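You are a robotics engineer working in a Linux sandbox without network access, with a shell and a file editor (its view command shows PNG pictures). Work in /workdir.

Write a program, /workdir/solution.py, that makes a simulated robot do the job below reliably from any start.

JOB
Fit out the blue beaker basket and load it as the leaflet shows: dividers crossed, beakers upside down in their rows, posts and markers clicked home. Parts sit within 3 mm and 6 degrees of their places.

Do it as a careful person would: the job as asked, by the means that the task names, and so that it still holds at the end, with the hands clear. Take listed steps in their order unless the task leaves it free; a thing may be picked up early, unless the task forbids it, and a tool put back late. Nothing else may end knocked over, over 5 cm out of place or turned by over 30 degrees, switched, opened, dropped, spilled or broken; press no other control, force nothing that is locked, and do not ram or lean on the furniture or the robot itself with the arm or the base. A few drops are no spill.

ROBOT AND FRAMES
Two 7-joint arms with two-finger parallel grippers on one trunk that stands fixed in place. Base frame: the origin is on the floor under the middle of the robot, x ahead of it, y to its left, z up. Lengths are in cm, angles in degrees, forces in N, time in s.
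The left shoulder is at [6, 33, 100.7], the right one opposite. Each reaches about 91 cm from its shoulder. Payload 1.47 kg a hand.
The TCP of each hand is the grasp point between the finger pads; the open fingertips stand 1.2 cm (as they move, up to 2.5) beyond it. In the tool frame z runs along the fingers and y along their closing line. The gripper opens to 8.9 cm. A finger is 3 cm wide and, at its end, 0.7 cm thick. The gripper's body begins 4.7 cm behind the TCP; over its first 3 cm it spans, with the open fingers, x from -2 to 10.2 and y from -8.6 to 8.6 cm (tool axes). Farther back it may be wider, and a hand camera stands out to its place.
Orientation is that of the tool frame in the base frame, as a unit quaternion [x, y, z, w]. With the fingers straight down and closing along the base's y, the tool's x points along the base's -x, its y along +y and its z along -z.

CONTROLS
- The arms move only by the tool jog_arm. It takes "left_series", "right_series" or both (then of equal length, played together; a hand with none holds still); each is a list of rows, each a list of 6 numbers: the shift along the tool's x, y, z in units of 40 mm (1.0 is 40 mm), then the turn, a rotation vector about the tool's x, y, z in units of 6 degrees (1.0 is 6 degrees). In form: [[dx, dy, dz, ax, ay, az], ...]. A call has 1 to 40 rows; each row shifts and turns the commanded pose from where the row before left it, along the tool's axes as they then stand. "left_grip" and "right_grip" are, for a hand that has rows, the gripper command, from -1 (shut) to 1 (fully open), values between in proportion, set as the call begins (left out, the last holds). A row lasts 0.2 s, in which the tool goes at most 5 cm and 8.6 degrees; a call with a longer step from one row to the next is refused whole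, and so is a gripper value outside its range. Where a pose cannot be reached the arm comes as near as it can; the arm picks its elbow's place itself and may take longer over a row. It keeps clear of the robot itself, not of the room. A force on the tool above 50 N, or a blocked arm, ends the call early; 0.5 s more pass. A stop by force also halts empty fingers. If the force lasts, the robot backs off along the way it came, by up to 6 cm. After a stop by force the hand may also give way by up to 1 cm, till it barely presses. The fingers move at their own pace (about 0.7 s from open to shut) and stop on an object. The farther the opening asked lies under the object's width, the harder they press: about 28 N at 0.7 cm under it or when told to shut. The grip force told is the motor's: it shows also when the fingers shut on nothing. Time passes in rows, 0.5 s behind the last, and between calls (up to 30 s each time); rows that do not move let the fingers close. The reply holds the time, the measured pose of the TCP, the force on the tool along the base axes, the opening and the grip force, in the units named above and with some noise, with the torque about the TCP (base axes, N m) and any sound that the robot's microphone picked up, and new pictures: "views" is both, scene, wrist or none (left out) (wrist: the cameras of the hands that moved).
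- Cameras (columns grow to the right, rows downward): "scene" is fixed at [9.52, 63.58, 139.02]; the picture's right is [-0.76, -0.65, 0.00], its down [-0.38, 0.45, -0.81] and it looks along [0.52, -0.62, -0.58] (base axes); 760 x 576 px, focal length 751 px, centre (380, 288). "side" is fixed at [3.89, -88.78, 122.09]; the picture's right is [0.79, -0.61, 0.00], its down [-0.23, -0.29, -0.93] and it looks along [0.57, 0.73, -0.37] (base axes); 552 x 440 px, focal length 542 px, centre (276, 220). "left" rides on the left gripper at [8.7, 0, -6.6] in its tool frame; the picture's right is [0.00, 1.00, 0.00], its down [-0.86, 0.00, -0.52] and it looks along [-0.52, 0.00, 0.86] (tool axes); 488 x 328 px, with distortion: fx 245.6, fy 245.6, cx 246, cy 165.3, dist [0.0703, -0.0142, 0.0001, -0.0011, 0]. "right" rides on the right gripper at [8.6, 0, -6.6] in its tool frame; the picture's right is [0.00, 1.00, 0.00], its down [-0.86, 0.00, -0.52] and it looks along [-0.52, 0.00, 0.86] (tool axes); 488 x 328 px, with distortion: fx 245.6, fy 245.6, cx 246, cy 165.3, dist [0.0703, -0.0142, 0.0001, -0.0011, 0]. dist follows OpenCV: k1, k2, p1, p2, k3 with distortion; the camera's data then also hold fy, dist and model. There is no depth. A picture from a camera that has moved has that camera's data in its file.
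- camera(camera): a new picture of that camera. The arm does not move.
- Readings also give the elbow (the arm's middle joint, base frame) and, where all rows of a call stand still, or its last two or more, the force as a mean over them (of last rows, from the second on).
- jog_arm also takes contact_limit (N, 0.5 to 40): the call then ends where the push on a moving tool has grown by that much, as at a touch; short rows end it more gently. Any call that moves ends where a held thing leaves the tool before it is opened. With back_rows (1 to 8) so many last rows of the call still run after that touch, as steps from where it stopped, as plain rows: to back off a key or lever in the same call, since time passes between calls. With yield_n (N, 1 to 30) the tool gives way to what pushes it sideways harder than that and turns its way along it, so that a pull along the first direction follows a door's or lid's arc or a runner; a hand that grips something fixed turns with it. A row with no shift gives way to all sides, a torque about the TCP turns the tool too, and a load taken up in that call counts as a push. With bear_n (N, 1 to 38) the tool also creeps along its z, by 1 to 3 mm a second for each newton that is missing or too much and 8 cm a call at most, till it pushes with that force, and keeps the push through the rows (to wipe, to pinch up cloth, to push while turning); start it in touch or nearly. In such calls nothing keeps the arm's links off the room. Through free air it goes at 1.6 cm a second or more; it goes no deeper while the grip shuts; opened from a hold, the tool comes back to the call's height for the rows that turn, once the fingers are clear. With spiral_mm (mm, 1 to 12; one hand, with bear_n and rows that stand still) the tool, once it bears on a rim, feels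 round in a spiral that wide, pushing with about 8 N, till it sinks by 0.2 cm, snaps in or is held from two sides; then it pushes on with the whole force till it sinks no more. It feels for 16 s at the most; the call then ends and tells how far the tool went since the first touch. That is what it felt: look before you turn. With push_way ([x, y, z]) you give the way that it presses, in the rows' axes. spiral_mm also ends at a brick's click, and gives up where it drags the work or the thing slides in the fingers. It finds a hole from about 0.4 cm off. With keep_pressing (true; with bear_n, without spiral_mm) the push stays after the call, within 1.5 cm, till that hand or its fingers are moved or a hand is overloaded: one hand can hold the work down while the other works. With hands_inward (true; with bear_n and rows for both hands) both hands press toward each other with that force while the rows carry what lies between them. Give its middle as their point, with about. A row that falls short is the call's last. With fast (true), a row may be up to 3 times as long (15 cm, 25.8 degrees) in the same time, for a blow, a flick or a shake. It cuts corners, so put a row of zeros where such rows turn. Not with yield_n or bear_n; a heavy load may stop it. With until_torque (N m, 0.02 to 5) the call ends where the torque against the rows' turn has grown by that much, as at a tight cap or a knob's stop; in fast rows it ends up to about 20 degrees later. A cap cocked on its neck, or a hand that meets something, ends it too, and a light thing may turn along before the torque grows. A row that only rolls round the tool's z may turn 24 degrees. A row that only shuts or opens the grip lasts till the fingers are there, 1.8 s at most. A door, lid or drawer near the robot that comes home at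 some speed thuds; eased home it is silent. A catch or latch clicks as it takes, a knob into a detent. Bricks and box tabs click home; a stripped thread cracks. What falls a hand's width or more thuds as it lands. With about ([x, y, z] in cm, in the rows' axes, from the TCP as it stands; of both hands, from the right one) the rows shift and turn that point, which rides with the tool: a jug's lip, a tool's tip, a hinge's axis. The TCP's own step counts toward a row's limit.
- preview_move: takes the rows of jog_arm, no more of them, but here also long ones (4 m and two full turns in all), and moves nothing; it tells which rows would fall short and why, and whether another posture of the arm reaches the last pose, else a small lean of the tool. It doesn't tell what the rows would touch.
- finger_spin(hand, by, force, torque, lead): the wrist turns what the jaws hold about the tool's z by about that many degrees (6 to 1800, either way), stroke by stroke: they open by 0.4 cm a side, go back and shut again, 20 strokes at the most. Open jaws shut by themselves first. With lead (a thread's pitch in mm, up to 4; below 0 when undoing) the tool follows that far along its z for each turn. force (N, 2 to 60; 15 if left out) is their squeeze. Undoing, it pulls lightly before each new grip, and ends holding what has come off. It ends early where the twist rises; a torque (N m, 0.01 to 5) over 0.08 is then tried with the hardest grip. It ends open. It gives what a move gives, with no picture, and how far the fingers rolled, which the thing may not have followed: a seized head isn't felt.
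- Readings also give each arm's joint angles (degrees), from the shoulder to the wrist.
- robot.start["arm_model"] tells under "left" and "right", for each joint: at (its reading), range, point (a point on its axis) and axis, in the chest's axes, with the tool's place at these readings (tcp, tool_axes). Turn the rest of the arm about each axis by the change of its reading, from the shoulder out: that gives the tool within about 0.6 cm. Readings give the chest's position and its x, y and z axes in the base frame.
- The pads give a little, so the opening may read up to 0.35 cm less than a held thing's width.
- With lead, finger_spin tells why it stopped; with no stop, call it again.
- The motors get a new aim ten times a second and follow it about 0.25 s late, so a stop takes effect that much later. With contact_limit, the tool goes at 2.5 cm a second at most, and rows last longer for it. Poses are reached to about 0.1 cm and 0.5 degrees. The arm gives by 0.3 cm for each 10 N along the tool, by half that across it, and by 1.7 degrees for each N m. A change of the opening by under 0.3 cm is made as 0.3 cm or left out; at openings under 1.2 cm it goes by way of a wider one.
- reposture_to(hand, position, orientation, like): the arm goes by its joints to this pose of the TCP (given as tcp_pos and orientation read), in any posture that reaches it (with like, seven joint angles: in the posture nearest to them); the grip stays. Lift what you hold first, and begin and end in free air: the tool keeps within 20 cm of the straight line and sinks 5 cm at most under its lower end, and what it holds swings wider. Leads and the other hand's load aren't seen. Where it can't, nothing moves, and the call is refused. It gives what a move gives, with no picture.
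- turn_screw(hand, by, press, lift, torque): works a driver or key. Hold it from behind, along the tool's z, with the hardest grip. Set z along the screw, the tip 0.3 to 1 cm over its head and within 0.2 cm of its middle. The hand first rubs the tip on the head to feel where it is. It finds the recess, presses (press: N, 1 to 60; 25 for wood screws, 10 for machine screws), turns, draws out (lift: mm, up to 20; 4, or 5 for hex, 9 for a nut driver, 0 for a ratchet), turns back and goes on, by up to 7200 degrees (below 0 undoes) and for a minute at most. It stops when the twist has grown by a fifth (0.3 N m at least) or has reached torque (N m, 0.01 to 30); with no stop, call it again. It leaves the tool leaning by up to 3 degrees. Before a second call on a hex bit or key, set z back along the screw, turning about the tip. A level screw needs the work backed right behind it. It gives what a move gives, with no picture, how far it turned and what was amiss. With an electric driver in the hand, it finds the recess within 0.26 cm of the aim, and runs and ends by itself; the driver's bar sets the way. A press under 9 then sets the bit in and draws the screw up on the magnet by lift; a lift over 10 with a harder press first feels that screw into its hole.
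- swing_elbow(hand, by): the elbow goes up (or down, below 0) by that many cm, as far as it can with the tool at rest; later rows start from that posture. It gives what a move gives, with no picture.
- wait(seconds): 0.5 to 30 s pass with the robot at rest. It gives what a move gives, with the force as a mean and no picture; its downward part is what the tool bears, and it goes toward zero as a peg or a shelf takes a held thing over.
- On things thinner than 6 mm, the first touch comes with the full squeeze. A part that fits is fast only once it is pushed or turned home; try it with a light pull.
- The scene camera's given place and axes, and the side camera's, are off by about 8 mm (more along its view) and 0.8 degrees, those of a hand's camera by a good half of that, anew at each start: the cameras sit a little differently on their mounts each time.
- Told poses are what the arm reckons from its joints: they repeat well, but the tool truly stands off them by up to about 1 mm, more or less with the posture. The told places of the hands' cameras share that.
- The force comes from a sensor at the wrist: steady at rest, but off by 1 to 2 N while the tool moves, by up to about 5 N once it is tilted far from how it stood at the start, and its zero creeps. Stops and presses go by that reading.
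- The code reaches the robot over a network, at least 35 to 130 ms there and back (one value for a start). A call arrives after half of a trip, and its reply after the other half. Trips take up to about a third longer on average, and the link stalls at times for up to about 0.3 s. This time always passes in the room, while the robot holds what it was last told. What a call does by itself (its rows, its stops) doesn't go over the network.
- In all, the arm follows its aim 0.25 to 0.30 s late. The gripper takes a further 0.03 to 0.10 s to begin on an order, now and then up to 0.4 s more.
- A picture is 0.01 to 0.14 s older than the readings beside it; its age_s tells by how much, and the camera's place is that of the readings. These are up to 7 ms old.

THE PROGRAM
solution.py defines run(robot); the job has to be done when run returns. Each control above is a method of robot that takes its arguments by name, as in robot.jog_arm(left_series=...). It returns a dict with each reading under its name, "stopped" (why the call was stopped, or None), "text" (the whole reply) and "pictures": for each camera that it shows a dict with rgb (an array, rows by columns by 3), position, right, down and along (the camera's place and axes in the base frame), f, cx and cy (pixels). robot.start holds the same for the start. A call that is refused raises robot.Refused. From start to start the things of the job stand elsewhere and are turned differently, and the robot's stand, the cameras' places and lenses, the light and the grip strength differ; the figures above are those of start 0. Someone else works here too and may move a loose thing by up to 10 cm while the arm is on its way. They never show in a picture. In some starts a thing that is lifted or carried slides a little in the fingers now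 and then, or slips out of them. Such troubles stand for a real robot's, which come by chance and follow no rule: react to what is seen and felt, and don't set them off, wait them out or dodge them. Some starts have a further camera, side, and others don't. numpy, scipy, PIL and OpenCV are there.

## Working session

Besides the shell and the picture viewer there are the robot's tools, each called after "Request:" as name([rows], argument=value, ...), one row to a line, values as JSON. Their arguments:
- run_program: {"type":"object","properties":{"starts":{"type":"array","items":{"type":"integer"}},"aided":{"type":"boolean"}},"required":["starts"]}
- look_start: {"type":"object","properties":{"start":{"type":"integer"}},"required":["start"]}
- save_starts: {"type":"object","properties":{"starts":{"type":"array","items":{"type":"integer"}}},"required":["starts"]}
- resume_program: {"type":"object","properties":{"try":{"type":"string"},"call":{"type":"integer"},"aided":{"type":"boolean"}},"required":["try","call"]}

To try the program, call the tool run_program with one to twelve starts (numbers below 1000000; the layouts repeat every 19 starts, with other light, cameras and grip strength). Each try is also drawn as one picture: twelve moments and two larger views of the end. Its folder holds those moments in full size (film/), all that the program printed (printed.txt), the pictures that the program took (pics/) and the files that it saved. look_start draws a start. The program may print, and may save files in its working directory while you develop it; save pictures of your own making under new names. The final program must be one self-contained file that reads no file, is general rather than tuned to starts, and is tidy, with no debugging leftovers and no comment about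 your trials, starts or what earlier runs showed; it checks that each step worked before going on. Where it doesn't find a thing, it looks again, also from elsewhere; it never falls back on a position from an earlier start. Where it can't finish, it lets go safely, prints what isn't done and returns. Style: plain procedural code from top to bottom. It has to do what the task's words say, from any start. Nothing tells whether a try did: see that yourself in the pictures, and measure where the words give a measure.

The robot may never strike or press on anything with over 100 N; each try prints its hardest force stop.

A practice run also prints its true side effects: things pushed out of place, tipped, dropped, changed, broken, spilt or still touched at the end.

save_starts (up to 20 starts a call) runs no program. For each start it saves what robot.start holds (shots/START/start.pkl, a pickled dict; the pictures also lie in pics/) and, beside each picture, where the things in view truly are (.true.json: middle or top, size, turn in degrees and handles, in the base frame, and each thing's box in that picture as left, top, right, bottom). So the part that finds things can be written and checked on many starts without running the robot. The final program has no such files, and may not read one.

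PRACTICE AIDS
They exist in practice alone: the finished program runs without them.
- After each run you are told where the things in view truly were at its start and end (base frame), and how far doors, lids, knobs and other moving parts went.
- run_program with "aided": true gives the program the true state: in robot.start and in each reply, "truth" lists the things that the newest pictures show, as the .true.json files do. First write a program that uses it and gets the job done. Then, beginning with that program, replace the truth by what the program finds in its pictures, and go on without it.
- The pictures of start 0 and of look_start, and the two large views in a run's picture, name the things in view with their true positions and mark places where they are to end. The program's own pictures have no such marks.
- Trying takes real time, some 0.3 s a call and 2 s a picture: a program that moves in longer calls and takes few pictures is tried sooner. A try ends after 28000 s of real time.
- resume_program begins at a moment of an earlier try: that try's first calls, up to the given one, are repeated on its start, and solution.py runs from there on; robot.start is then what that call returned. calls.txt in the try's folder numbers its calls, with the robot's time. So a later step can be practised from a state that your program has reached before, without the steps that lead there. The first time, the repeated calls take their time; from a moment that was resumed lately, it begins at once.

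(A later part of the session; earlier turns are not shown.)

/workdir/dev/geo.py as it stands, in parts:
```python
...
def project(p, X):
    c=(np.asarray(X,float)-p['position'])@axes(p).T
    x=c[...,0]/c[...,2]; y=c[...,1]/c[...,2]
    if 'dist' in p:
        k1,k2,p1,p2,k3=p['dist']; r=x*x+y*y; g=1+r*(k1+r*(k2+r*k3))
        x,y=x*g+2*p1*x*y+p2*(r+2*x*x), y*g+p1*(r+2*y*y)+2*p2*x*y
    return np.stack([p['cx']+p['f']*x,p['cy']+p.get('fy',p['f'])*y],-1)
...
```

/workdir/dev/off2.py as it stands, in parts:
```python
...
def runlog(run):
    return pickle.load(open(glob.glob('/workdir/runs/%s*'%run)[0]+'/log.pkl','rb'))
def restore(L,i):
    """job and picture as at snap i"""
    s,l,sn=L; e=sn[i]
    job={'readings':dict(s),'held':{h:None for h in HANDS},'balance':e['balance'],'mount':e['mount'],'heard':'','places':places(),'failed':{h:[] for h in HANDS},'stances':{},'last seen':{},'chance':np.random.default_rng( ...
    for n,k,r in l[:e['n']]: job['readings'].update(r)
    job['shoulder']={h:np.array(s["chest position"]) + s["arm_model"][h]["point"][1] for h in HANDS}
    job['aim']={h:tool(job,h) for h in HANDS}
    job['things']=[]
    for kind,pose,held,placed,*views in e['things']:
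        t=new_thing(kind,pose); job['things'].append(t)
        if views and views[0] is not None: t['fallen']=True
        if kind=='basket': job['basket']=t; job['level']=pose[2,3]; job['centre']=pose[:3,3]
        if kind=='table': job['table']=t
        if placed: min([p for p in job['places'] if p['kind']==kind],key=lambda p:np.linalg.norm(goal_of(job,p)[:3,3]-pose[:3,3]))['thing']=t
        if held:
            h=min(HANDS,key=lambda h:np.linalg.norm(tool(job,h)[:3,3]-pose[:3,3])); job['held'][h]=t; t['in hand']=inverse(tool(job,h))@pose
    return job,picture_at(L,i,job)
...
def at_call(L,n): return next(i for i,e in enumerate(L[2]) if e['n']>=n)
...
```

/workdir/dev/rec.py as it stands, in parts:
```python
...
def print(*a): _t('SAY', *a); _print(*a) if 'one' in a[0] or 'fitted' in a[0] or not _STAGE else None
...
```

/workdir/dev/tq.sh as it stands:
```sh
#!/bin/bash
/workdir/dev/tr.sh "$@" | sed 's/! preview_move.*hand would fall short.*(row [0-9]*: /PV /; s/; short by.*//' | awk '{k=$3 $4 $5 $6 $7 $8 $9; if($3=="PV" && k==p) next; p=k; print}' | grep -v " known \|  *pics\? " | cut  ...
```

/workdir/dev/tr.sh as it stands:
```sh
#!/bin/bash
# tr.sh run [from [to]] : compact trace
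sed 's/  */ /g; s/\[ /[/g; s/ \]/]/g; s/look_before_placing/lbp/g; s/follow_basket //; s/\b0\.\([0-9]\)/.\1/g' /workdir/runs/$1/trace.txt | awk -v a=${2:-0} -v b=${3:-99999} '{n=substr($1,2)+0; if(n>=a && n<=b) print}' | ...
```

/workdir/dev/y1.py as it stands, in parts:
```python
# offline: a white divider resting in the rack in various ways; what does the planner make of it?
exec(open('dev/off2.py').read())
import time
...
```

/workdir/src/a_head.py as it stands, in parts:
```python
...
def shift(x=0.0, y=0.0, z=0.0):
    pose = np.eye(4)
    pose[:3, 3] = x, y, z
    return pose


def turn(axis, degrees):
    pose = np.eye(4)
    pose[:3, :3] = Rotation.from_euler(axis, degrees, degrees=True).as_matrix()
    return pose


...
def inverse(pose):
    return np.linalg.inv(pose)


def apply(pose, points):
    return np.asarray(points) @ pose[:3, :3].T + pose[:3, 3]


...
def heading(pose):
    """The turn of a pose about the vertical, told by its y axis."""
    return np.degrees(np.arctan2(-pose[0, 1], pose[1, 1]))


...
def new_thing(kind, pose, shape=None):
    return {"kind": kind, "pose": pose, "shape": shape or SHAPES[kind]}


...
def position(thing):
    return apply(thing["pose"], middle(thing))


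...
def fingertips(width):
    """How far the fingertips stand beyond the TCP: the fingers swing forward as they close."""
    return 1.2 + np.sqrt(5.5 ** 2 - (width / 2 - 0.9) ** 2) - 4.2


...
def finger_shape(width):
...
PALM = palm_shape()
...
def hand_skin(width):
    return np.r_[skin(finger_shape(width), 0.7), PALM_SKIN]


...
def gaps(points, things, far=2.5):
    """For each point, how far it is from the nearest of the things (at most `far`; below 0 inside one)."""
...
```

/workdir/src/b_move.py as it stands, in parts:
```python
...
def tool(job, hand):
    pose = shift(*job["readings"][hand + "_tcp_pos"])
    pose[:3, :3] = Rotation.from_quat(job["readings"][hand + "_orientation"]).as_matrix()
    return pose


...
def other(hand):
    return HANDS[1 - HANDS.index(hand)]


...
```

```bash
cd /workdir && dev/tq.sh 037_start170 | head -150
```

```text
[43 0s] FORGET recover white divider [36.8 -39.9 77.4]
[57 153s] fit basket q .89 [-.01 -.03 0. 0. 0. .01] T [.02 .01 -0.] tilt 0/0
[57 153s] fit basket q .89 [-0. 0. 0. 0. 0. 0.] T [.02 .01 -0.] tilt 0/0
[68 178s] upright white divider 1
[68 178s] .73 [35.9 -39.9 76.7] [-.99 -.1 -.03] T [0. 0. .18] tilt 90/92
[68 178s] .73 [35.9 -39.9 76.7] [-.99 -.1 -.03] T [0. 0. .18] tilt 90/92
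[68 178s] .73 [35.9 -39.9 76.7] [-.99 -.1 -.03] T [0. 0. .18] tilt 90/92
[79 210s] .73 [35.9 -39.9 76.7] [-1. -.09 0.] T [.03 .02 .16] tilt 90/90
[79 210s] .73 [35.9 -39.9 76.7] [-1. -.09 -0.] T [.03 .02 .16] tilt 90/90
[79 210s] .73 [35.9 -39.9 76.7] [-1. -.09 0.] T [.03 .02 .16] tilt 90/90
[79 210s] openings 12.21 [-1. -.09 0.]
[79 210s] openings -3.38 [1. .09 -0.]
[79 210s] settled [35.93 -39.88 76.66] [-1. -.09 0.] T [.03 .02 .16] tilt 90/90
[79 210s] WORK white divider 2
[79 210s] SHOVE ('right', np.float64(4.4), array([36.81, -55.09, 78.09]), array([36.13, -47.93, 78.09]), 20)
[80 236s] grip r .0 22.7
[84 248s] glide shove r 4 err [-.02 -.07 .09] F [.1 -.1 .1] w .0
[85 254s] glide shove r 6 err [-.05 -.08 .03] F [-.3 -.1 .2] w .0
[86 258s] glide shove r err [-.02 -.04 .1] F [-.4 .1 0.] w .0
[86 258s] TROUBLE shove pushed along to free its end
[86 258s] SAY white divider: pushed along to free its end
[86 258s] FORGET recover white divider [35.9 -39.9 76.7]
[104 295s] fit basket q .89 [-0. -.01 0. 0. 0. 0.] T [.02 0. -0.] tilt 0/0
[104 295s] fit basket q .89 [-0. 0. 0. 0. 0. -0.] T [.02 0. -0.] tilt 0/0
[115 320s] upright white divider 1
[115 320s] .72 [35.8 -35.6 76.3] [-1. -.08 .01] T [.05 -.1 .06] tilt 90/89
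[115 320s] .72 [35.8 -35.6 76.3] [-1. -.08 .01] T [.05 -.09 .06] tilt 90/89
[115 320s] .72 [35.8 -35.6 76.3] [-1. -.08 .01] T [.06 -.09 .06] tilt 90/89
[126 352s] .76 [35.8 -35.5 76.2] [-1. -.08 -.01] T [.06 -.03 .05] tilt 90/91
[126 352s] .76 [35.8 -35.5 76.2] [-1. -.08 -.01] T [.06 -.03 .05] tilt 90/91
[126 352s] .75 [35.8 -35.5 76.2] [-1. -.08 -.01] T [.06 -.03 .05] tilt 90/91
[126 352s] openings 12.17 [-1. -.08 -.01]
[126 352s] openings -3.19 [1. .08 .01]
[126 352s] settled [35.76 -35.53 76.25] [-1. -.08 -.01] T [.06 -.03 .05] tilt 90/91
[126 352s] WORK white divider 3
[126 352s] TAKE white divider left tilt 13->13 yaw 94->94 w 5.4 cost 3.5(.8) from [35.8 -35.5 76.2] to relay
[134 388s] fit take white divider q .85 [-.09 .06 -.02 -.1 .33 -.03] T [-.03 .03 .03] tilt 90/90
[135 392s] glide take l 4 STOP err [-.11 -.07 2.62] F [-.2 0. .7] w 6.68
[136 393s] TROUBLE take the fingers met something
[136 393s] SAY white divider: the fingers met something
[136 393s] FORGET recover white divider [35.7 -35.5 76.2]
[154 430s] fit basket q .88 [.03 .01 0. 0. 0. -.01] T [.05 .01 -0.] tilt 0/0
[154 430s] fit basket q .88 [-0. 0. 0. 0. 0. -0.] T [.05 .01 -0.] tilt 0/0
[156 438s] glide follow l err [.38 -.01 .15] F [-.1 .2 -.2] w 6.68
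[166 457s] upright white divider 1
[166 457s] .76 [35.7 -35.6 76.3] [-1. -.08 -0.] T [.01 -.08 .1] tilt 90/90
[166 457s] .76 [35.7 -35.6 76.3] [-1. -.08 -0.] T [.01 -.08 .1] tilt 90/90
[166 457s] .76 [35.7 -35.6 76.3] [-1. -.08 -0.] T [.01 -.08 .1] tilt 90/90
[178 491s] .76 [35.7 -35.5 76.3] [-1. -.08 -.01] T [.01 -.05 .07] tilt 90/91
[178 491s] .76 [35.7 -35.5 76.3] [-1. -.08 -.01] T [.01 -.05 .07] tilt 90/91
[178 491s] .76 [35.7 -35.5 76.3] [-1. -.08 -.01] T [.01 -.05 .07] tilt 90/91
[178 491s] openings 12.20 [-1. -.08 -.01]
[178 491s] openings -3.44 [1. .08 .01]
[178 491s] settled [35.71 -35.55 76.27] [-1. -.08 -.01] T [.01 -.05 .07] tilt 90/91
[178 491s] WORK white divider 4
[178 491s] TAKE white divider right tilt 13->13 yaw -86->-86 w 5.4 cost 3.7(.8) from [35.7 -35.5 76.3] to relay
[184 504s] fit take white divider q .85 [-.01 .03 .02 -.15 .59 -.17] T [0. -.02 .09] tilt 90/90
[185 507s] glide take r 4 STOP err [-.09 .07 2.49] F [-.2 .3 1.1] w 6.72
[186 509s] TROUBLE take the fingers met something
[186 509s] SAY white divider: the fingers met something
[186 509s] FORGET recover white divider [35.7 -35.5 76.3]
[202 536s] fit basket q .88 [-.03 -.01 0. 0. 0. .09] T [.02 -0. -0.] tilt 0/0
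[202 536s] fit basket q .88 [-0. 0. 0. 0. 0. 0.] T [.02 0. -0.] tilt 0/0
[213 560s] upright white divider 1
[213 560s] .75 [35.7 -35.6 76.3] [-1. -.08 .01] T [.03 -.1 .1] tilt 90/90
[213 560s] .75 [35.7 -35.6 76.3] [1. .08 -.01] T [.03 -.09 .1] tilt 90/91
[213 560s] .74 [35.7 -35.6 76.3] [-1. -.08 .01] T [.03 -.1 .1] tilt 90/90
[224 594s] .76 [35.7 -35.6 76.3] [-1. -.08 .02] T [.02 -.07 .08] tilt 90/89
[224 594s] .76 [35.7 -35.6 76.3] [-1. -.08 .02] T [.02 -.07 .08] tilt 90/89
[224 594s] .76 [35.7 -35.6 76.3] [-1. -.08 .02] T [.02 -.07 .08] tilt 90/89
[224 594s] openings 12.19 [-1. -.08 .02]
[224 594s] openings -3.22 [1. .08 -.02]
[224 594s] settled [35.72 -35.57 76.28] [-1. -.08 .02] T [.02 -.07 .08] tilt 90/89
[224 594s] WORK white divider 5
[224 594s] TAKE white divider right tilt 5->5 yaw -84->-90 w .3 cost 1.9(.0) from [28.9 -40.9 77.4] to [45.2 -4.2 74.5]
[232 613s] fit take white divider q .90 [.06 .01 0. 0. 0. -.06] T [.06 -.18 .08] tilt 0/0
[234 619s] grip r .32 24.7
[240 627s] fit basket q .87 [-.01 .05 0. 0. 0. -.11] T [.01 .05 -0.] tilt 0/0
[243 628s] fit measure_in_hand white divider q .92 [-.12 -.06 -0. -.06 -.27 .06] T [0. .01 .06] tilt 0/0
[244 629s] glide lead r 4 err [.06 -.03 .08] F [-.6 -.3 .1] w .27
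[245 631s] glide lead r 4 err [.07 -.06 .01] F [-.5 -.1 -.2] w .27
[246 633s] glide lead r 4 err [.04 0. .09] F [-1.1 -.2 0.] w .32
[247 635s] glide lead r 4 err [.05 -.04 .08] F [-.7 -2.6 .3] w .32
[248 636s] glide lead r 4 err [.07 .01 .13] F [-.2 0. -.2] w .27
[249 639s] glide lead r 7 err [.08 -0. .08] F [0. .3 .1] w .27
[250 641s] glide lead r 5 STOP err [.08 .02 .58] F [-.5 -.3 1.2] w .27
[250 641s] SEAT True off [.09 .12 .08] F [-.5 -.3 1.2] []
[252 644s] done put None
[252 644s] WORK white divider 1
[252 644s] TAKE white divider left tilt 13->13 yaw 95->95 w 5.4 cost 8.2(1.3) from [35.7 -35.6 76.3] to relay
[263 662s] fit take white divider q .86 [-.01 -.02 0. .29 -.21 -.25] T [.02 .01 .08] tilt 90/89
[264 666s] glide take l 4 STOP err [.15 .13 1.63] F [-.3 .5 .9] w 6.72
[265 668s] TROUBLE take the fingers met something
[265 668s] SAY white divider: the fingers met something
[265 668s] FORGET recover white divider [35.7 -35.6 76.3]
[269 678s] glide follow l err [.38 .04 -.15] F [-.1 .3 0.] w 6.68
[283 704s] fit basket q .89 [.12 .17 0. 0. 0. -.09] T [.03 .02 -0.] tilt 0/0
[283 704s] fit basket q .89 [-0. 0. 0. 0. 0. 0.] T [.03 .02 -0.] tilt 0/0
[295 732s] upright white divider 1
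[295 732s] .75 [35.7 -35.6 76.3] [-1. -.08 0.] T [0. .03 .08] tilt 90/90
[295 732s] .75 [35.7 -35.6 76.3] [-1. -.08 0.] T [0. .03 .08] tilt 90/90
[295 732s] .75 [35.7 -35.6 76.3] [-1. -.08 0.] T [0. .03 .08] tilt 90/90
[306 765s] .76 [35.7 -35.6 76.3] [-1. -.08 .01] T [.02 .03 .07] tilt 90/90
[306 765s] .76 [35.7 -35.6 76.3] [-1. -.08 .01] T [.03 .03 .07] tilt 90/89
[306 765s] .76 [35.7 -35.6 76.3] [-1. -.08 .01] T [.03 .03 .07] tilt 90/90
[306 765s] openings 12.11 [-1. -.08 .01]
[306 765s] openings -3.03 [1. .08 -.01]
[306 765s] settled [35.72 -35.57 76.27] [-1. -.08 .01] T [.02 .03 .07] tilt 90/90
[306 765s] WORK white divider 2
[306 765s] TAKE white divider right tilt 12->12 yaw -86->-86 w 5.4 cost 8.2(1.3) from [35.7 -35.6 76.3] to relay
[312 779s] fit take white divider q .91 [-.03 -.12 0. .12 -.12 -.28] T [-.01 -.09 .07] tilt 90/90
[313 782s] glide take r 4 STOP err [.11 .05 1.72] F [-.7 -.2 1.4] w 6.68
[314 784s] TROUBLE take the fingers met something
[314 784s] SAY white divider: the fingers met something
[314 784s] FORGET recover white divider [35.7 -35.7 76.3]
[330 810s] fit basket q .87 [.02 -.04 0. 0. 0. .11] T [.05 -.02 -0.] tilt 0/0
[330 810s] fit basket q .87 [0. -0. 0. 0. 0. 0.] T [.05 -.02 -0.] tilt 0/0
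[341 835s] upright white divider 1
[341 835s] .73 [35.7 -35.6 76.3] [-1. -.07 -.02] T [.04 -.03 .08] tilt 90/91
[341 835s] .73 [35.7 -35.6 76.3] [-1. -.07 -.02] T [.04 -.03 .08] tilt 90/91
[341 835s] .73 [35.7 -35.6 76.3] [-1. -.07 -.02] T [.04 -.03 .08] tilt 90/91
[353 866s] .75 [35.7 -35.6 76.2] [-1. -.07 -0.] T [.05 .02 .04] tilt 90/90
[353 866s] .75 [35.8 -35.6 76.2] [-1. -.07 0.] T [.05 .02 .04] tilt 90/90
[353 866s] .75 [35.7 -35.6 76.2] [-1. -.07 0.] T [.05 .02 .04] tilt 90/90
[353 866s] openings 12.23 [-1. -.07 -0.]
[353 866s] openings -3.43 [1. .07 0.]
[353 866s] settled [35.75 -35.58 76.24] [-1. -.07 -0.] T [.05 .02 .04] tilt 90/90
[353 866s] WORK white divider 3
[353 866s] TAKE white divider left tilt 23->23 yaw 92->92 w 5.2 cost 10.6(2.2) from [35.7 -35.6 76.2] to relay
[361 885s] fit take white divider q .85 [-.12 .01 -0. -.1 .15 -.01] T [-.08 .04 .04] tilt 90/90
[362 890s] glide take l 4 STOP err [-.12 .05 .14] F [.1 .5 .6] w 6.4
[363 892s] grip l 5.21 27.1
[364 893s] PASS False (np.float64(.3), array([10.04, -.03, 2.71]), array([-.12, 0. , 3.74]))
[374 906s] fit measure_in_hand white divider q .72 [-.18 0. .04 .05 .24 .14] T [.09 -.04 .25] tilt 34/35
[376 912s] grip r .27 25.0
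[380 918s] done hand_over None
[384 923s] fit basket q .88 [-.01 .02 0. 0. 0. -.21] T [.04 0. -0.] tilt 0/0
[387 932s] fit measure_in_hand white divider q .70 [.1 -.01 -.15 -.02 -.93 -.03] T [-.02 .09 .02] tilt 1/1
[388 934s] glide lead r 4 err [.06 -.06 -.08] F [-.3 -.4 -.3] w .27
[389 936s] glide lead r 4 err [.09 -.06 -.14] F [0. -.1 -.3] w .27
[390 938s] glide lead r 4 err [.07 -.04 -.14] F [-.2 .1 -.4] w .27
[391 939s] glide lead r 4 err [.1 .03 -.09] F [-.3 2.1 -.3] w .27
[392 941s] glide lead r 4 err [.05 -.06 -.08] F [-1.1 .1 -.1] w .32
[393 944s] glide lead r 7 err [.05 -.04 -.17] F [-.5 -.3 .5] w .27
[394 946s] glide lead r 5 STOP err [.11 -.01 .53] F [-1.1 -1. .9] w .27
[394 946s] SEAT True off [.11 -.09 .03] F [-1.1 -1. .9] []
[396 949s] done put None
[396 949s] WORK yellow divider 1
[396 949s] TAKE yellow divider right tilt 0->0 yaw 94->179 w .3 cost .6(.0) from [40.5 -37. 77.4] to [41.2 -8. 74.5]
[407 968s] fit take yellow divider q .91 [-.05 -0. 0. 0. 0. -.48] T [.13 -2. .13] tilt 0/0
```

```bash
cd /workdir && cat > dev/y4.py <<'EOF'
exec(open('dev/off2.py').read())
L = runlog('037_start170'); s, l, sn = L
ims = []
for n in (134, 184, 263, 312, 361):
    i = at_call(L, n); job, p = restore(L, i); h = p['camera']
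    for k in range(n, n + 2): job['readings'].update(l[k - 1][2])
    T = tool(job, h); pts = apply(T, hand_skin(6.7))
    print(n, h, l[n][2]['text'][:400].replace('\n', ' '))
    for t in job['things']:
        g = gaps(pts, [t], 3.0)
        if g.min() < 2: print('   ', t['kind'], position(t).round(1), 'gap %.2f' % g.min(), 'hand pt', hand_skin(6.7)[g.argmin()], pts[g.argmin()], 'head %.1f' % heading(t['pose']))
    print([(t['name'][:6], t['centre'], t['yaw']) for t in p['truth'] if 'divider' in t['name']])
    e = np.clip(255 * (p['raw'][::-1, ::-1, ::-1] / 255.) ** .7, 0, 255).astype(np.uint8); ims.append(cv2.resize(e, None, fx=1.3, fy=1.3))
ims.append(0 * ims[0])
cv2.imwrite('v/b.png', np.vstack([np.hstack(ims[:3]), np.hstack(ims[3:])]))
EOF
python dev/y4.py
```

```text
134 left clock: 391.7 left_tcp_pos: [34.76, -25.43, 80.73] left_orientation: [0.73, -0.674, 0.086, 0.079] left_ft_force: [-0.2, 0.0, 0.7] left_wrist_torque: [-0.01, -0.07, -0.01] left_width: 6.68 left_grasp_force: 0.2 left_joint angles: [62.0, 37.6, 0.9, 95.1, 8.0, 35.2, -28.9] left_elbow: [16.3, 13.5, 120.69] right_tcp_pos: [32.99, -47.01, 104.73] right_orientation: [0.789, 0.615, 0.004, 0.001] right_ft_f
    yellow divider [ 40.9 -39.1  77.4] gap 0.43 hand pt [ 1.5  -4.12  1.01] [ 39.   -26.79  80.1 ] head 96.2
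    yellow divider [ 33.  -40.3  77.4] gap 0.81 hand pt [1.5  3.35 1.62] [ 31.57 -27.53  79.5 ] head 95.9
    white divider [ 35.8 -35.5  76.2] gap 0.84 hand pt [-1.25 -3.35  1.92] [ 38.04 -24.4   78.57] head -1.0
[('yellow', [40.4, -34.9, 77.3], -84.0), ('white ', [35.7, -35.5, 76.2], -86.0), ('yellow', [33.0, -40.3, 77.3], -84.0), ('white ', [28.9, -40.7, 77.3], -84.0)]
184 right clock: 507.4 left_tcp_pos: [33.04, 46.94, 104.69] left_orientation: [0.999, 0.038, 0.0, -0.002] left_ft_force: [0.0, 0.2, 0.3] left_wrist_torque: [-0.02, 0.0, 0.0] left_width: 6.68 left_grasp_force: 0.1 left_joint angles: [-27.2, -34.5, 0.0, 134.8, -0.1, 79.7, -22.8] left_elbow: [-4.92, 27.41, 127.81] right_tcp_pos: [34.84, -25.34, 80.68] right_orientation: [0.672, 0.731, -0.074, 0.088] right_ft_f
    yellow divider [ 40.8 -38.6  77.4] gap 0.33 hand pt [-1.33  4.18  0.59] [ 39.13 -26.41  80.45] head 95.6
    yellow divider [ 33.  -40.3  77.4] gap 0.87 hand pt [-1.5  -3.35  1.62] [ 31.67 -27.45  79.41] head 95.6
    white divider [ 35.7 -35.5  76.3] gap 0.76 hand pt [1.25 3.35 1.92] [ 38.13 -24.28  78.56] head 178.8
[('yellow', [40.4, -34.9, 77.3], -84.0), ('white ', [35.7, -35.5, 76.2], -86.0), ('yellow', [33.0, -40.3, 77.3], -84.0), ('white ', [28.9, -40.7, 77.3], -84.0)]
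263 left clock: 666.4 left_tcp_pos: [35.09, -25.19, 80.73] left_orientation: [0.733, -0.671, 0.079, 0.077] left_ft_force: [-0.3, 0.5, 0.9] left_wrist_torque: [-0.09, -0.05, -0.01] left_width: 6.72 left_grasp_force: 0.5 left_joint angles: [62.1, 37.8, 0.2, 94.4, 8.6, 36.6, -29.2] left_elbow: [16.32, 13.4, 120.59] right_tcp_pos: [33.02, -47.02, 104.69] right_orientation: [0.971, 0.24, 0.0, -0.002] right_ft_f
    yellow divider [ 40.6 -38.   77.4] gap 0.13 hand pt [ 0.89 -4.16  0.78] [ 39.33 -25.86  80.13] head 95.0
    yellow divider [ 32.9 -40.3  77.5] gap 1.03 hand pt [1.5  3.35 1.62] [ 31.9 -27.3  79.5] head 95.7
    white divider [ 35.7 -35.6  76.3] gap 0.75 hand pt [-1.25  3.35  1.92] [ 31.67 -24.69  78.6 ] head 12.1
[('yellow', [40.3, -34.8, 77.3], -85.0), ('white ', [35.7, -35.6, 76.2], -86.0), ('yellow', [32.9, -40.3, 77.3], -84.0), ('white ', [45.3, -4.1, 77.2], -91.0)]
312 right clock: 782.5 left_tcp_pos: [33.04, 46.94, 104.72] left_orientation: [0.98, 0.201, 0.001, 0.0] left_ft_force: [-0.2, 0.3, 0.2] left_wrist_torque: [-0.04, -0.03, 0.0] left_width: 6.68 left_grasp_force: 0.0 left_joint angles: [-26.0, -34.5, -0.9, 134.7, -0.5, 79.7, -3.5] left_elbow: [-5.09, 27.7, 127.81] right_tcp_pos: [35.07, -25.35, 80.79] right_orientation: [0.673, 0.731, -0.079, 0.083] right_ft_f
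    yellow divider [ 40.5 -37.4  77.4] gap 0.17 hand pt [-0.96  4.16  0.78] [ 39.31 -26.12  80.23] head 94.6
    yellow divider [ 32.9 -40.3  77.5] gap 0.86 hand pt [-1.5  -3.35  1.62] [ 31.88 -27.45  79.56] head 95.3
    white divider [ 35.7 -35.6  76.3] gap 0.83 hand pt [ 1.25 -3.35  1.92] [ 31.66 -24.85  78.64] head -171.7
[('yellow', [40.3, -34.9, 77.3], -85.0), ('white ', [35.7, -35.6, 76.2], -86.0), ('yellow', [32.9, -40.3, 77.3], -84.0), ('white ', [45.3, -4.1, 77.2], -91.0)]
361 left clock: 890.0 left_tcp_pos: [34.82, -25.62, 77.42] left_orientation: [-0.69, 0.695, -0.197, 0.045] left_ft_force: [0.1, 0.5, 0.6] left_wrist_torque: [-0.01, 0.01, -0.03] left_width: 6.4 left_grasp_force: 0.1 left_joint angles: [46.9, 42.4, 21.7, 98.1, -54.6, 31.5, 15.4] left_elbow: [20.51, 14.6, 118.99] right_tcp_pos: [32.99, -47.0, 104.61] right_orientation: [0.79, 0.613, 0.001, 0.001] right_ft_fo
    table [ 42.1 -12.1  73. ] gap 0.03 hand pt [-1.25  4.05  1.92] [ 31.71 -24.93  74.03] head -0.1
    yellow divider [ 40.5 -37.   77.4] gap 0.18 hand pt [-0.89 -4.05  1.92] [ 39.32 -25.03  76.83] head 94.0
    yellow divider [ 33.  -40.3  77.5] gap 0.76 hand pt [1.5  3.35 1.62] [ 32.14 -27.53  75.12] head 95.4
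    white divider [ 35.7 -35.6  76.2] gap 0.48 hand pt [-0.93 -3.35  0.21] [ 38.08 -24.66  78.16] head 4.1
[('yellow', [40.3, -35.0, 77.3], -86.0), ('white ', [35.7, -35.6, 76.2], -86.0), ('yellow', [32.9, -40.3, 77.3], -84.0), ('white ', [45.3, -4.1, 77.2], -91.0)]
```

View /workdir/v/b.png

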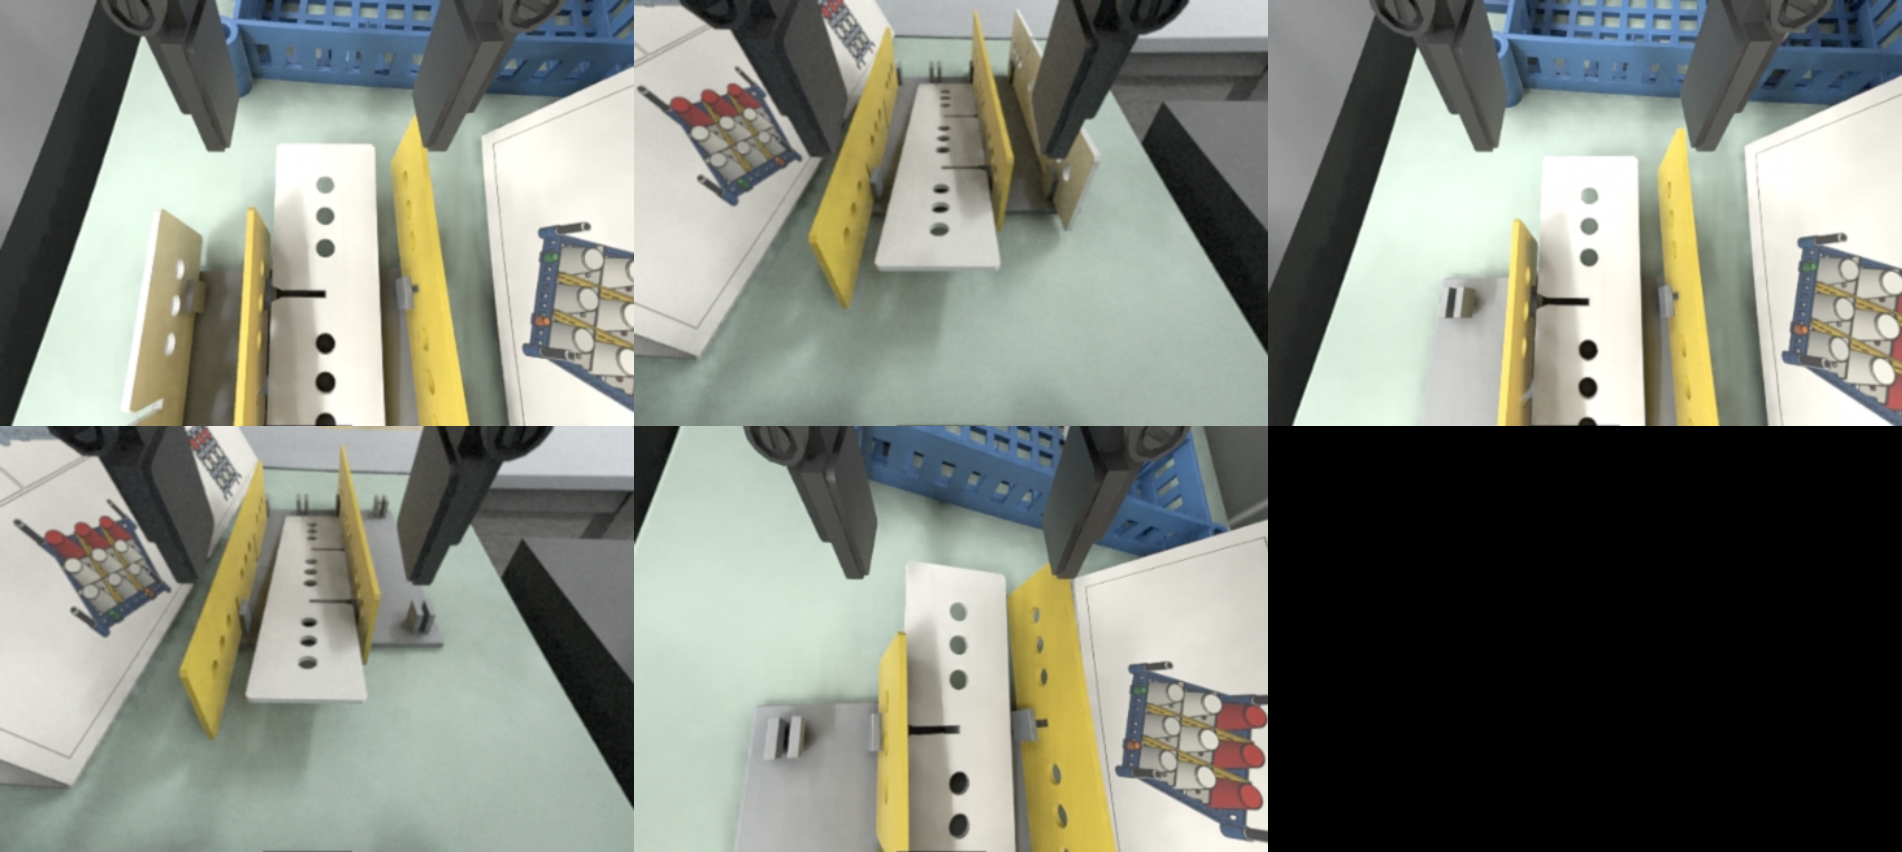

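```bash
cd /workdir && cat > dev/y5.py <<'EOF'
exec(open('dev/off2.py').read())
L = runlog('037_start170'); s, l, sn = L
i = at_call(L, 79); job, p = restore(L, i)
job['things'].append(new_thing('white divider', shift(35.93, -39.88, 76.66) @ turn('z', 95) @ turn('x', 90) @ shift(z=-2.7)))
rack = [t for t in job['things'] if t['kind'] == 'rack'][0]; R = inverse(rack['pose'])
for t in job['things']:
    if 'divider' in t['kind']: print(t['kind'], apply(R, position(t)))
for n in (83, 84, 85, 86):
    for k in range(80, n + 1): job['readings'].update(l[k - 1][2])
    T = tool(job, 'right'); P = hand_skin(0); pts = apply(T, P)
    print(n, 'tip', apply(R @ T, (0, 0, fingertips(0))), 'axes', (R @ T)[:3, :3].T.tolist().__repr__()[:0], (R @ T)[:3, 1], (R @ T)[:3, 2])
    for t in job['things']:
        g = gaps(pts, [t], 3.0)
        if g.min() < 2: print('   ', t['kind'], position(t).round(1), 'gap %.2f' % g.min(), 'hand pt', P[g.argmin()], apply(R, pts[g.argmin()]))
print(fingertips(0))
ims = []
for i in [at_call(L, 90), at_call(L, 105), at_call(L, 240)]:
    job, p = restore(L, i); h = p['camera']; print(h, sn[i]['width'])
    e = np.clip(255 * (p['raw'][:, :, ::-1] / 255.) ** .6, 0, 255).astype(np.uint8); e = cv2.resize(e, None, fx=4, fy=4, interpolation=cv2.INTER_CUBIC)
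    for part in finger_shape(round(sn[i]['width'][h], 1)):
        uv = project(p, apply(p['tool'], part['edges'][:, 0]))
        uv = uv[0] if isinstance(uv, tuple) else uv
        for u, v in uv[:, :2]: cv2.circle(e, (int(4 * u + 2), int(4 * v + 2)), 2, (0, 0, 255), -1)
    ims.append(e[600:, 500:1450][::-1, ::-1])
cv2.imwrite('v/b.png', np.hstack([ims[0], ims[2]]))
EOF
grep -n "^def " src/c_see.py; python dev/y5.py
```

```text
29:def told_pose(shot):
35:def new_picture(job, camera, shot):
46:def develop(job, picture):
53:def snap(job, camera):
58:def flatten(points):
63:def colours(picture, flat, image="rgb"):
76:def colours_at(picture, points, image="rgb"):
80:def tint(rgb):
85:def likeness(kind, rgb):
93:def contrast(first, second):
99:def hidden(points, picture, things, owners=None):
125:def silhouettes(edges, eyes):
136:def outline(thing, picture, things):
149:def measure(thing, picture, things, reach):
172:def solve(rows, offsets, weights, spread, drift, width):
186:def leverage(frame, points, normals):
192:def fit(thing, pictures, things, spread, reaches=(5, 3, 2, 2), frame=None):
204:def quality(thing, pictures, things):
210:def evidence(thing, poses, pictures, things, probe):
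236:def around(pose, half, step, turns=(0,), rises=(0,)):
245:def peaks(poses, scores, apart, count):
254:def best_pose(thing, poses, pictures, things, probe):
yellow divider [ 6.2  -0.07  2.72]
yellow divider [-1.78 -0.02  2.73]
white divider [-5.86 -0.06  2.71]
white divider [1.18 0.12 1.99]
83 tip [ -0.3  -15.15   7.72] axes  [-0.94  0.01  0.34] [-0.34  0.   -0.94]
84 tip [ -0.4  -15.16   1.23] axes  [-0.94  0.01  0.34] [-0.34  0.   -0.94]
    table [ 42.1 -12.1  73. ] gap 1.66 hand pt [-1.25 -0.7   2.43] [  0.26 -13.92   0.99]
    yellow divider [ 40.9 -39.5  77.4] gap 1.29 hand pt [-2.  -3.5 -4.7] [  5.35 -13.2    6.71]
    yellow divider [ 33.  -40.3  77.4] gap 1.60 hand pt [-1.5   1.6  -1.47] [ -0.55 -13.65   5.44]
    white divider [ 35.9 -39.9  76.7] gap 1.76 hand pt [-1.5  -0.6  -0.34] [  1.12 -13.67   3.62]
85 tip [-0.36 -7.98  1.17] axes  [-0.94  0.01  0.34] [-0.34  0.   -0.94]
    table [ 42.1 -12.1  73. ] gap 1.60 hand pt [-1.25 -0.7   2.43] [ 0.31 -6.73  0.93]
    yellow divider [ 40.9 -39.5  77.4] gap 0.59 hand pt [-0.9  -3.8  -4.01] [ 5.43 -7.12  5.91]
    yellow divider [ 33.  -40.3  77.4] gap 0.64 hand pt [1.25 0.7  2.43] [-1.03 -9.22  1.41]
    rack [ 34.8 -40.1  75.4] gap 0.42 hand pt [1.25 0.7  2.43] [-1.03 -9.22  1.41]
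    white divider [ 35.9 -39.9  76.7] gap -0.13 hand pt [0.86 0.76 1.85] [-0.88 -8.83  1.97]
86 tip [ -0.4  -15.13   7.74] axes  [-0.94  0.01  0.34] [-0.34  0.   -0.94]
2.4258639865002145
right {'left': 8.88, 'right': 0.0}Traceback (most recent call last):
  File "/workdir/dev/y5.py", line 21, in <module>
    uv = project(p, apply(p['tool'], part['edges'][:, 0]))
         ^^^^^^^
NameError: name 'project' is not defined. Did you mean: 'property'?
```

View /workdir/v/b.png

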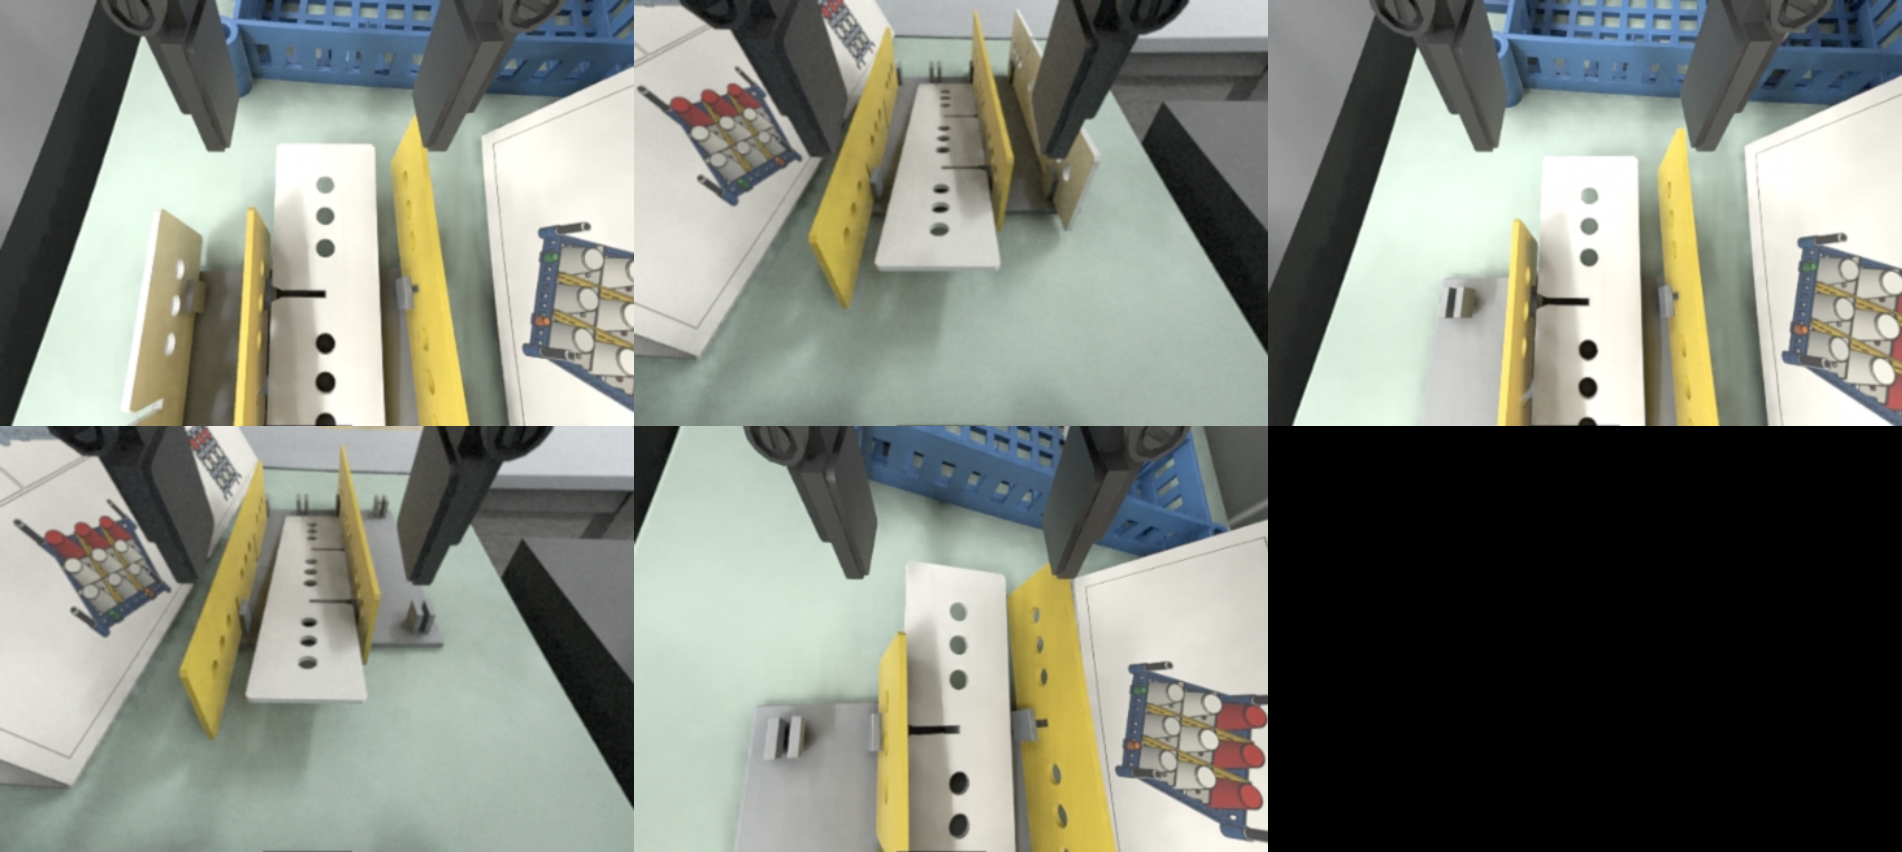

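```bash
cd /workdir && sed -n 29,80p src/c_see.py; sed -n 205,260p src/c_see.py; ls runs/037_start170/film
```

```text
def told_pose(shot):
    pose = shift(*shot["position"])
    pose[:3, :3] = Rotation.from_matrix(np.array([shot["right"], shot["down"], shot["along"]]).T).as_matrix()
    return pose


def new_picture(job, camera, shot):
    picture = {"camera": camera, "raw": cv2.GaussianBlur(shot["rgb"].astype(np.float32), (0, 0), 0.6),
               "focal": np.array([shot["f"], shot.get("fy", shot["f"])]), "centre": np.array([shot["cx"], shot["cy"]]),
               "dist": shot.get("dist", np.zeros(5)), "pose": told_pose(shot), "own": []}
    if camera in HANDS:
        picture["tool"] = tool(job, camera)
        picture["own"] = [new_thing("fingers", picture["tool"], finger_shape(round(opening(job, camera), 1)))]
    develop(job, picture)
    return picture


def develop(job, picture):
    """Apply what is known of a picture's camera: its colour balance and its place on the hand."""
    picture["rgb"] = picture["raw"] * np.float32(job["balance"].get(picture["camera"], 1.0))
    if "tool" in picture:
        picture["pose"] = picture["tool"] @ job["mount"][picture["camera"]]


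def snap(job, camera):
    reply = note(job, job["robot"].camera(camera=camera))
    return new_picture(job, camera, reply["pictures"][camera])


def flatten(points):
    """Points in a camera's frame, projected onto the plane at distance 1."""
    return points[..., :2] / np.where(points[..., 2:] > 1, points[..., 2:], 1e-3)


def colours(picture, flat, image="rgb"):
    """The colours at some projected points; NaN outside the picture."""
    k1, k2, p1, p2, k3 = picture["dist"]
    x, y = np.clip(flat.reshape(-1, 2), -1.3, 1.3).T
    r = x * x + y * y
    swell = 1 + r * (k1 + r * (k2 + r * k3))
    bent = np.c_[x * swell + 2 * p1 * x * y + p2 * (r + 2 * x * x), y * swell + p1 * (r + 2 * y * y) + 2 * p2 * x * y]
    pixels = np.zeros((len(x) // 1000 + 1, 1000, 2), np.float32)
    pixels.reshape(-1, 2)[:len(x)] = bent * picture["focal"] + picture["centre"]
    found = cv2.remap(picture[image], pixels, None, cv2.INTER_LINEAR, borderValue=(np.nan,) * 3)
    return found.reshape(-1, 3)[:len(x)].reshape(flat.shape[:-1] + (3,))


def colours_at(picture, points, image="rgb"):
    return colours(picture, flatten(apply(inverse(picture["pose"]), points)), image)


def tint(rgb):
    """The share of a thing's visible outline that lies on a good edge."""
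    _, _, offsets, good = map(np.concatenate, zip(*[measure(thing, p, things, 2) for p in pictures]))
    return float((np.minimum(good / 0.5, 1) / (1 + (offsets / 1.2) ** 4)).sum() / (len(good) + 8))


def evidence(thing, poses, pictures, things, probe):
    """For each of many poses, how well the pictures show the thing there: its colour `probe` cm inside
    the outline, and another colour as far outside."""
    edges = np.concatenate([part["edges"] for part in thing["shape"]])
    edges = edges[np.random.default_rng(0).permutation(len(edges))[:300]]
    total, views = np.zeros(len(poses)), np.zeros(len(poses))
    centres = poses[:, :3, :3] @ middle(thing) + poses[:, :3, 3]
    for picture in pictures:
        seen = np.isfinite(colours_at(picture, centres)[:, 0])
        seen[seen] = ~hidden(centres[seen], picture, things)
        seen = np.flatnonzero(seen)
        for chunk in np.array_split(seen, len(seen) // 3000 + 1) if len(seen) else ():
            local = inverse(picture["pose"]) @ poses[chunk]
            eye, sample, outward = silhouettes(edges, -np.einsum("nij,ni->nj", local[:, :3, :3], local[:, :3, 3]))
            sparse = sample < len(edges) * 40 * len(chunk) / len(sample)
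            eye, sample, outward = eye[sparse], sample[sparse], outward[sparse]
            sides = (np.einsum("nij,nj->ni", local[eye, :3, :3], edges[sample, 0] + k * outward) + local[eye, :3, 3]
                     for k in (-probe, probe))
            inner, outer = (colours(picture, flatten(side)) for side in sides)
            value = likeness(thing["kind"], inner) * contrast(inner, outer)
            counts = np.maximum(np.bincount(eye, None, len(chunk)), 1)
            total[chunk] += np.bincount(eye, value, len(chunk)) / counts
            views[chunk] += np.bincount(eye, np.isfinite(inner[:, 0]), len(chunk)) / counts
    return total / (views + 0.5)


def around(pose, half, step, turns=(0,), rises=(0,)):
    """Poses on a level grid about a pose, each turned about the vertical and raised in several ways."""
    line = np.arange(-round(half / step), round(half / step) + 1) * step
    shifts = np.array(list(itertools.product(line, line, rises)))
    poses = np.tile([turn("z", angle) @ pose for angle in turns], (len(shifts), 1, 1, 1))
    poses[:, :, :3, 3] = (pose[:3, 3] + shifts)[:, None]
    return poses.reshape(-1, 4, 4)


def peaks(poses, scores, apart, count):
    """The best few of some poses, no two of them closer than `apart`."""
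    scores, found = scores.copy(), []
    while len(found) < count and len(scores) and scores.max() > 0:
        found.append(poses[scores.argmax()])
        scores[np.linalg.norm(poses[:, :3, 3] - found[-1][:3, 3], axis=1) < apart] = 0
    return found


def best_pose(thing, poses, pictures, things, probe):
    return poses[evidence(thing, poses, pictures, things, probe).argmax()]
00_0s.png
01_26s.png
02_56s.png
03_127s.png
04_169s.png
05_254s.png
06_319s.png
07_418s.png
08_532s.png
09_700s.png
10_873s.png
11_1034s.png
```

```bash
cd /workdir && cat > dev/y6.py <<'EOF'
exec(open('dev/off2.py').read())
L = runlog('037_start170'); s, l, sn = L
def pix(p, pts):
    return cv2.projectPoints(apply(inverse(p['pose']), pts), np.zeros(3), np.zeros(3), np.array([[p['focal'][0], 0, p['centre'][0]], [0, p['focal'][1], p['centre'][1]], [0, 0, 1]]), np.array(p['dist'], float))[0][:, 0]
ims = []
for n, z in ((243, 7), (374, 5)):
  for i in [i for i, e in enumerate(sn) if abs(e['n'] - n) < 3 and e['who'] != 'look_about'][-2:]:
    job, p = restore(L, i); h = other(p['camera']); T = sn[i]['tools'][h]; w = round(sn[i]['width'][h], 1)
    print(i, sn[i]['n'], p['camera'], sn[i]['width'])
    c = pix(p, apply(T, [(0, 0, -4)]))[0]
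    if not (0 < c[0] < 488 and 0 < c[1] < 328): continue
    e = np.clip(255 * (p['raw'][:, :, ::-1] / 255.) ** .5, 0, 255).astype(np.uint8); e = cv2.resize(e, None, fx=z, fy=z, interpolation=cv2.INTER_CUBIC)
    for part in finger_shape(w) + PALM[:1]:
        for u, v in pix(p, apply(T, part['edges'][:, 0])): cv2.circle(e, (int(z * (u + .5)), int(z * (v + .5))), 1, (0, 0, 255), -1)
    e = cv2.copyMakeBorder(e, 400, 400, 400, 400, 0); u, v = (c * z).astype(int) + 400
    ims.append(e[v - 350:v + 350, u - 320:u + 320][::-1, ::-1])
cv2.imwrite('v/b.png', np.hstack(ims))
EOF
python dev/y6.py
```

```text
44 243 left {'left': 6.68, 'right': 0.27}
68 373 left {'left': 5.21, 'right': 2.25}
69 374 right {'left': 5.21, 'right': 2.25}
```

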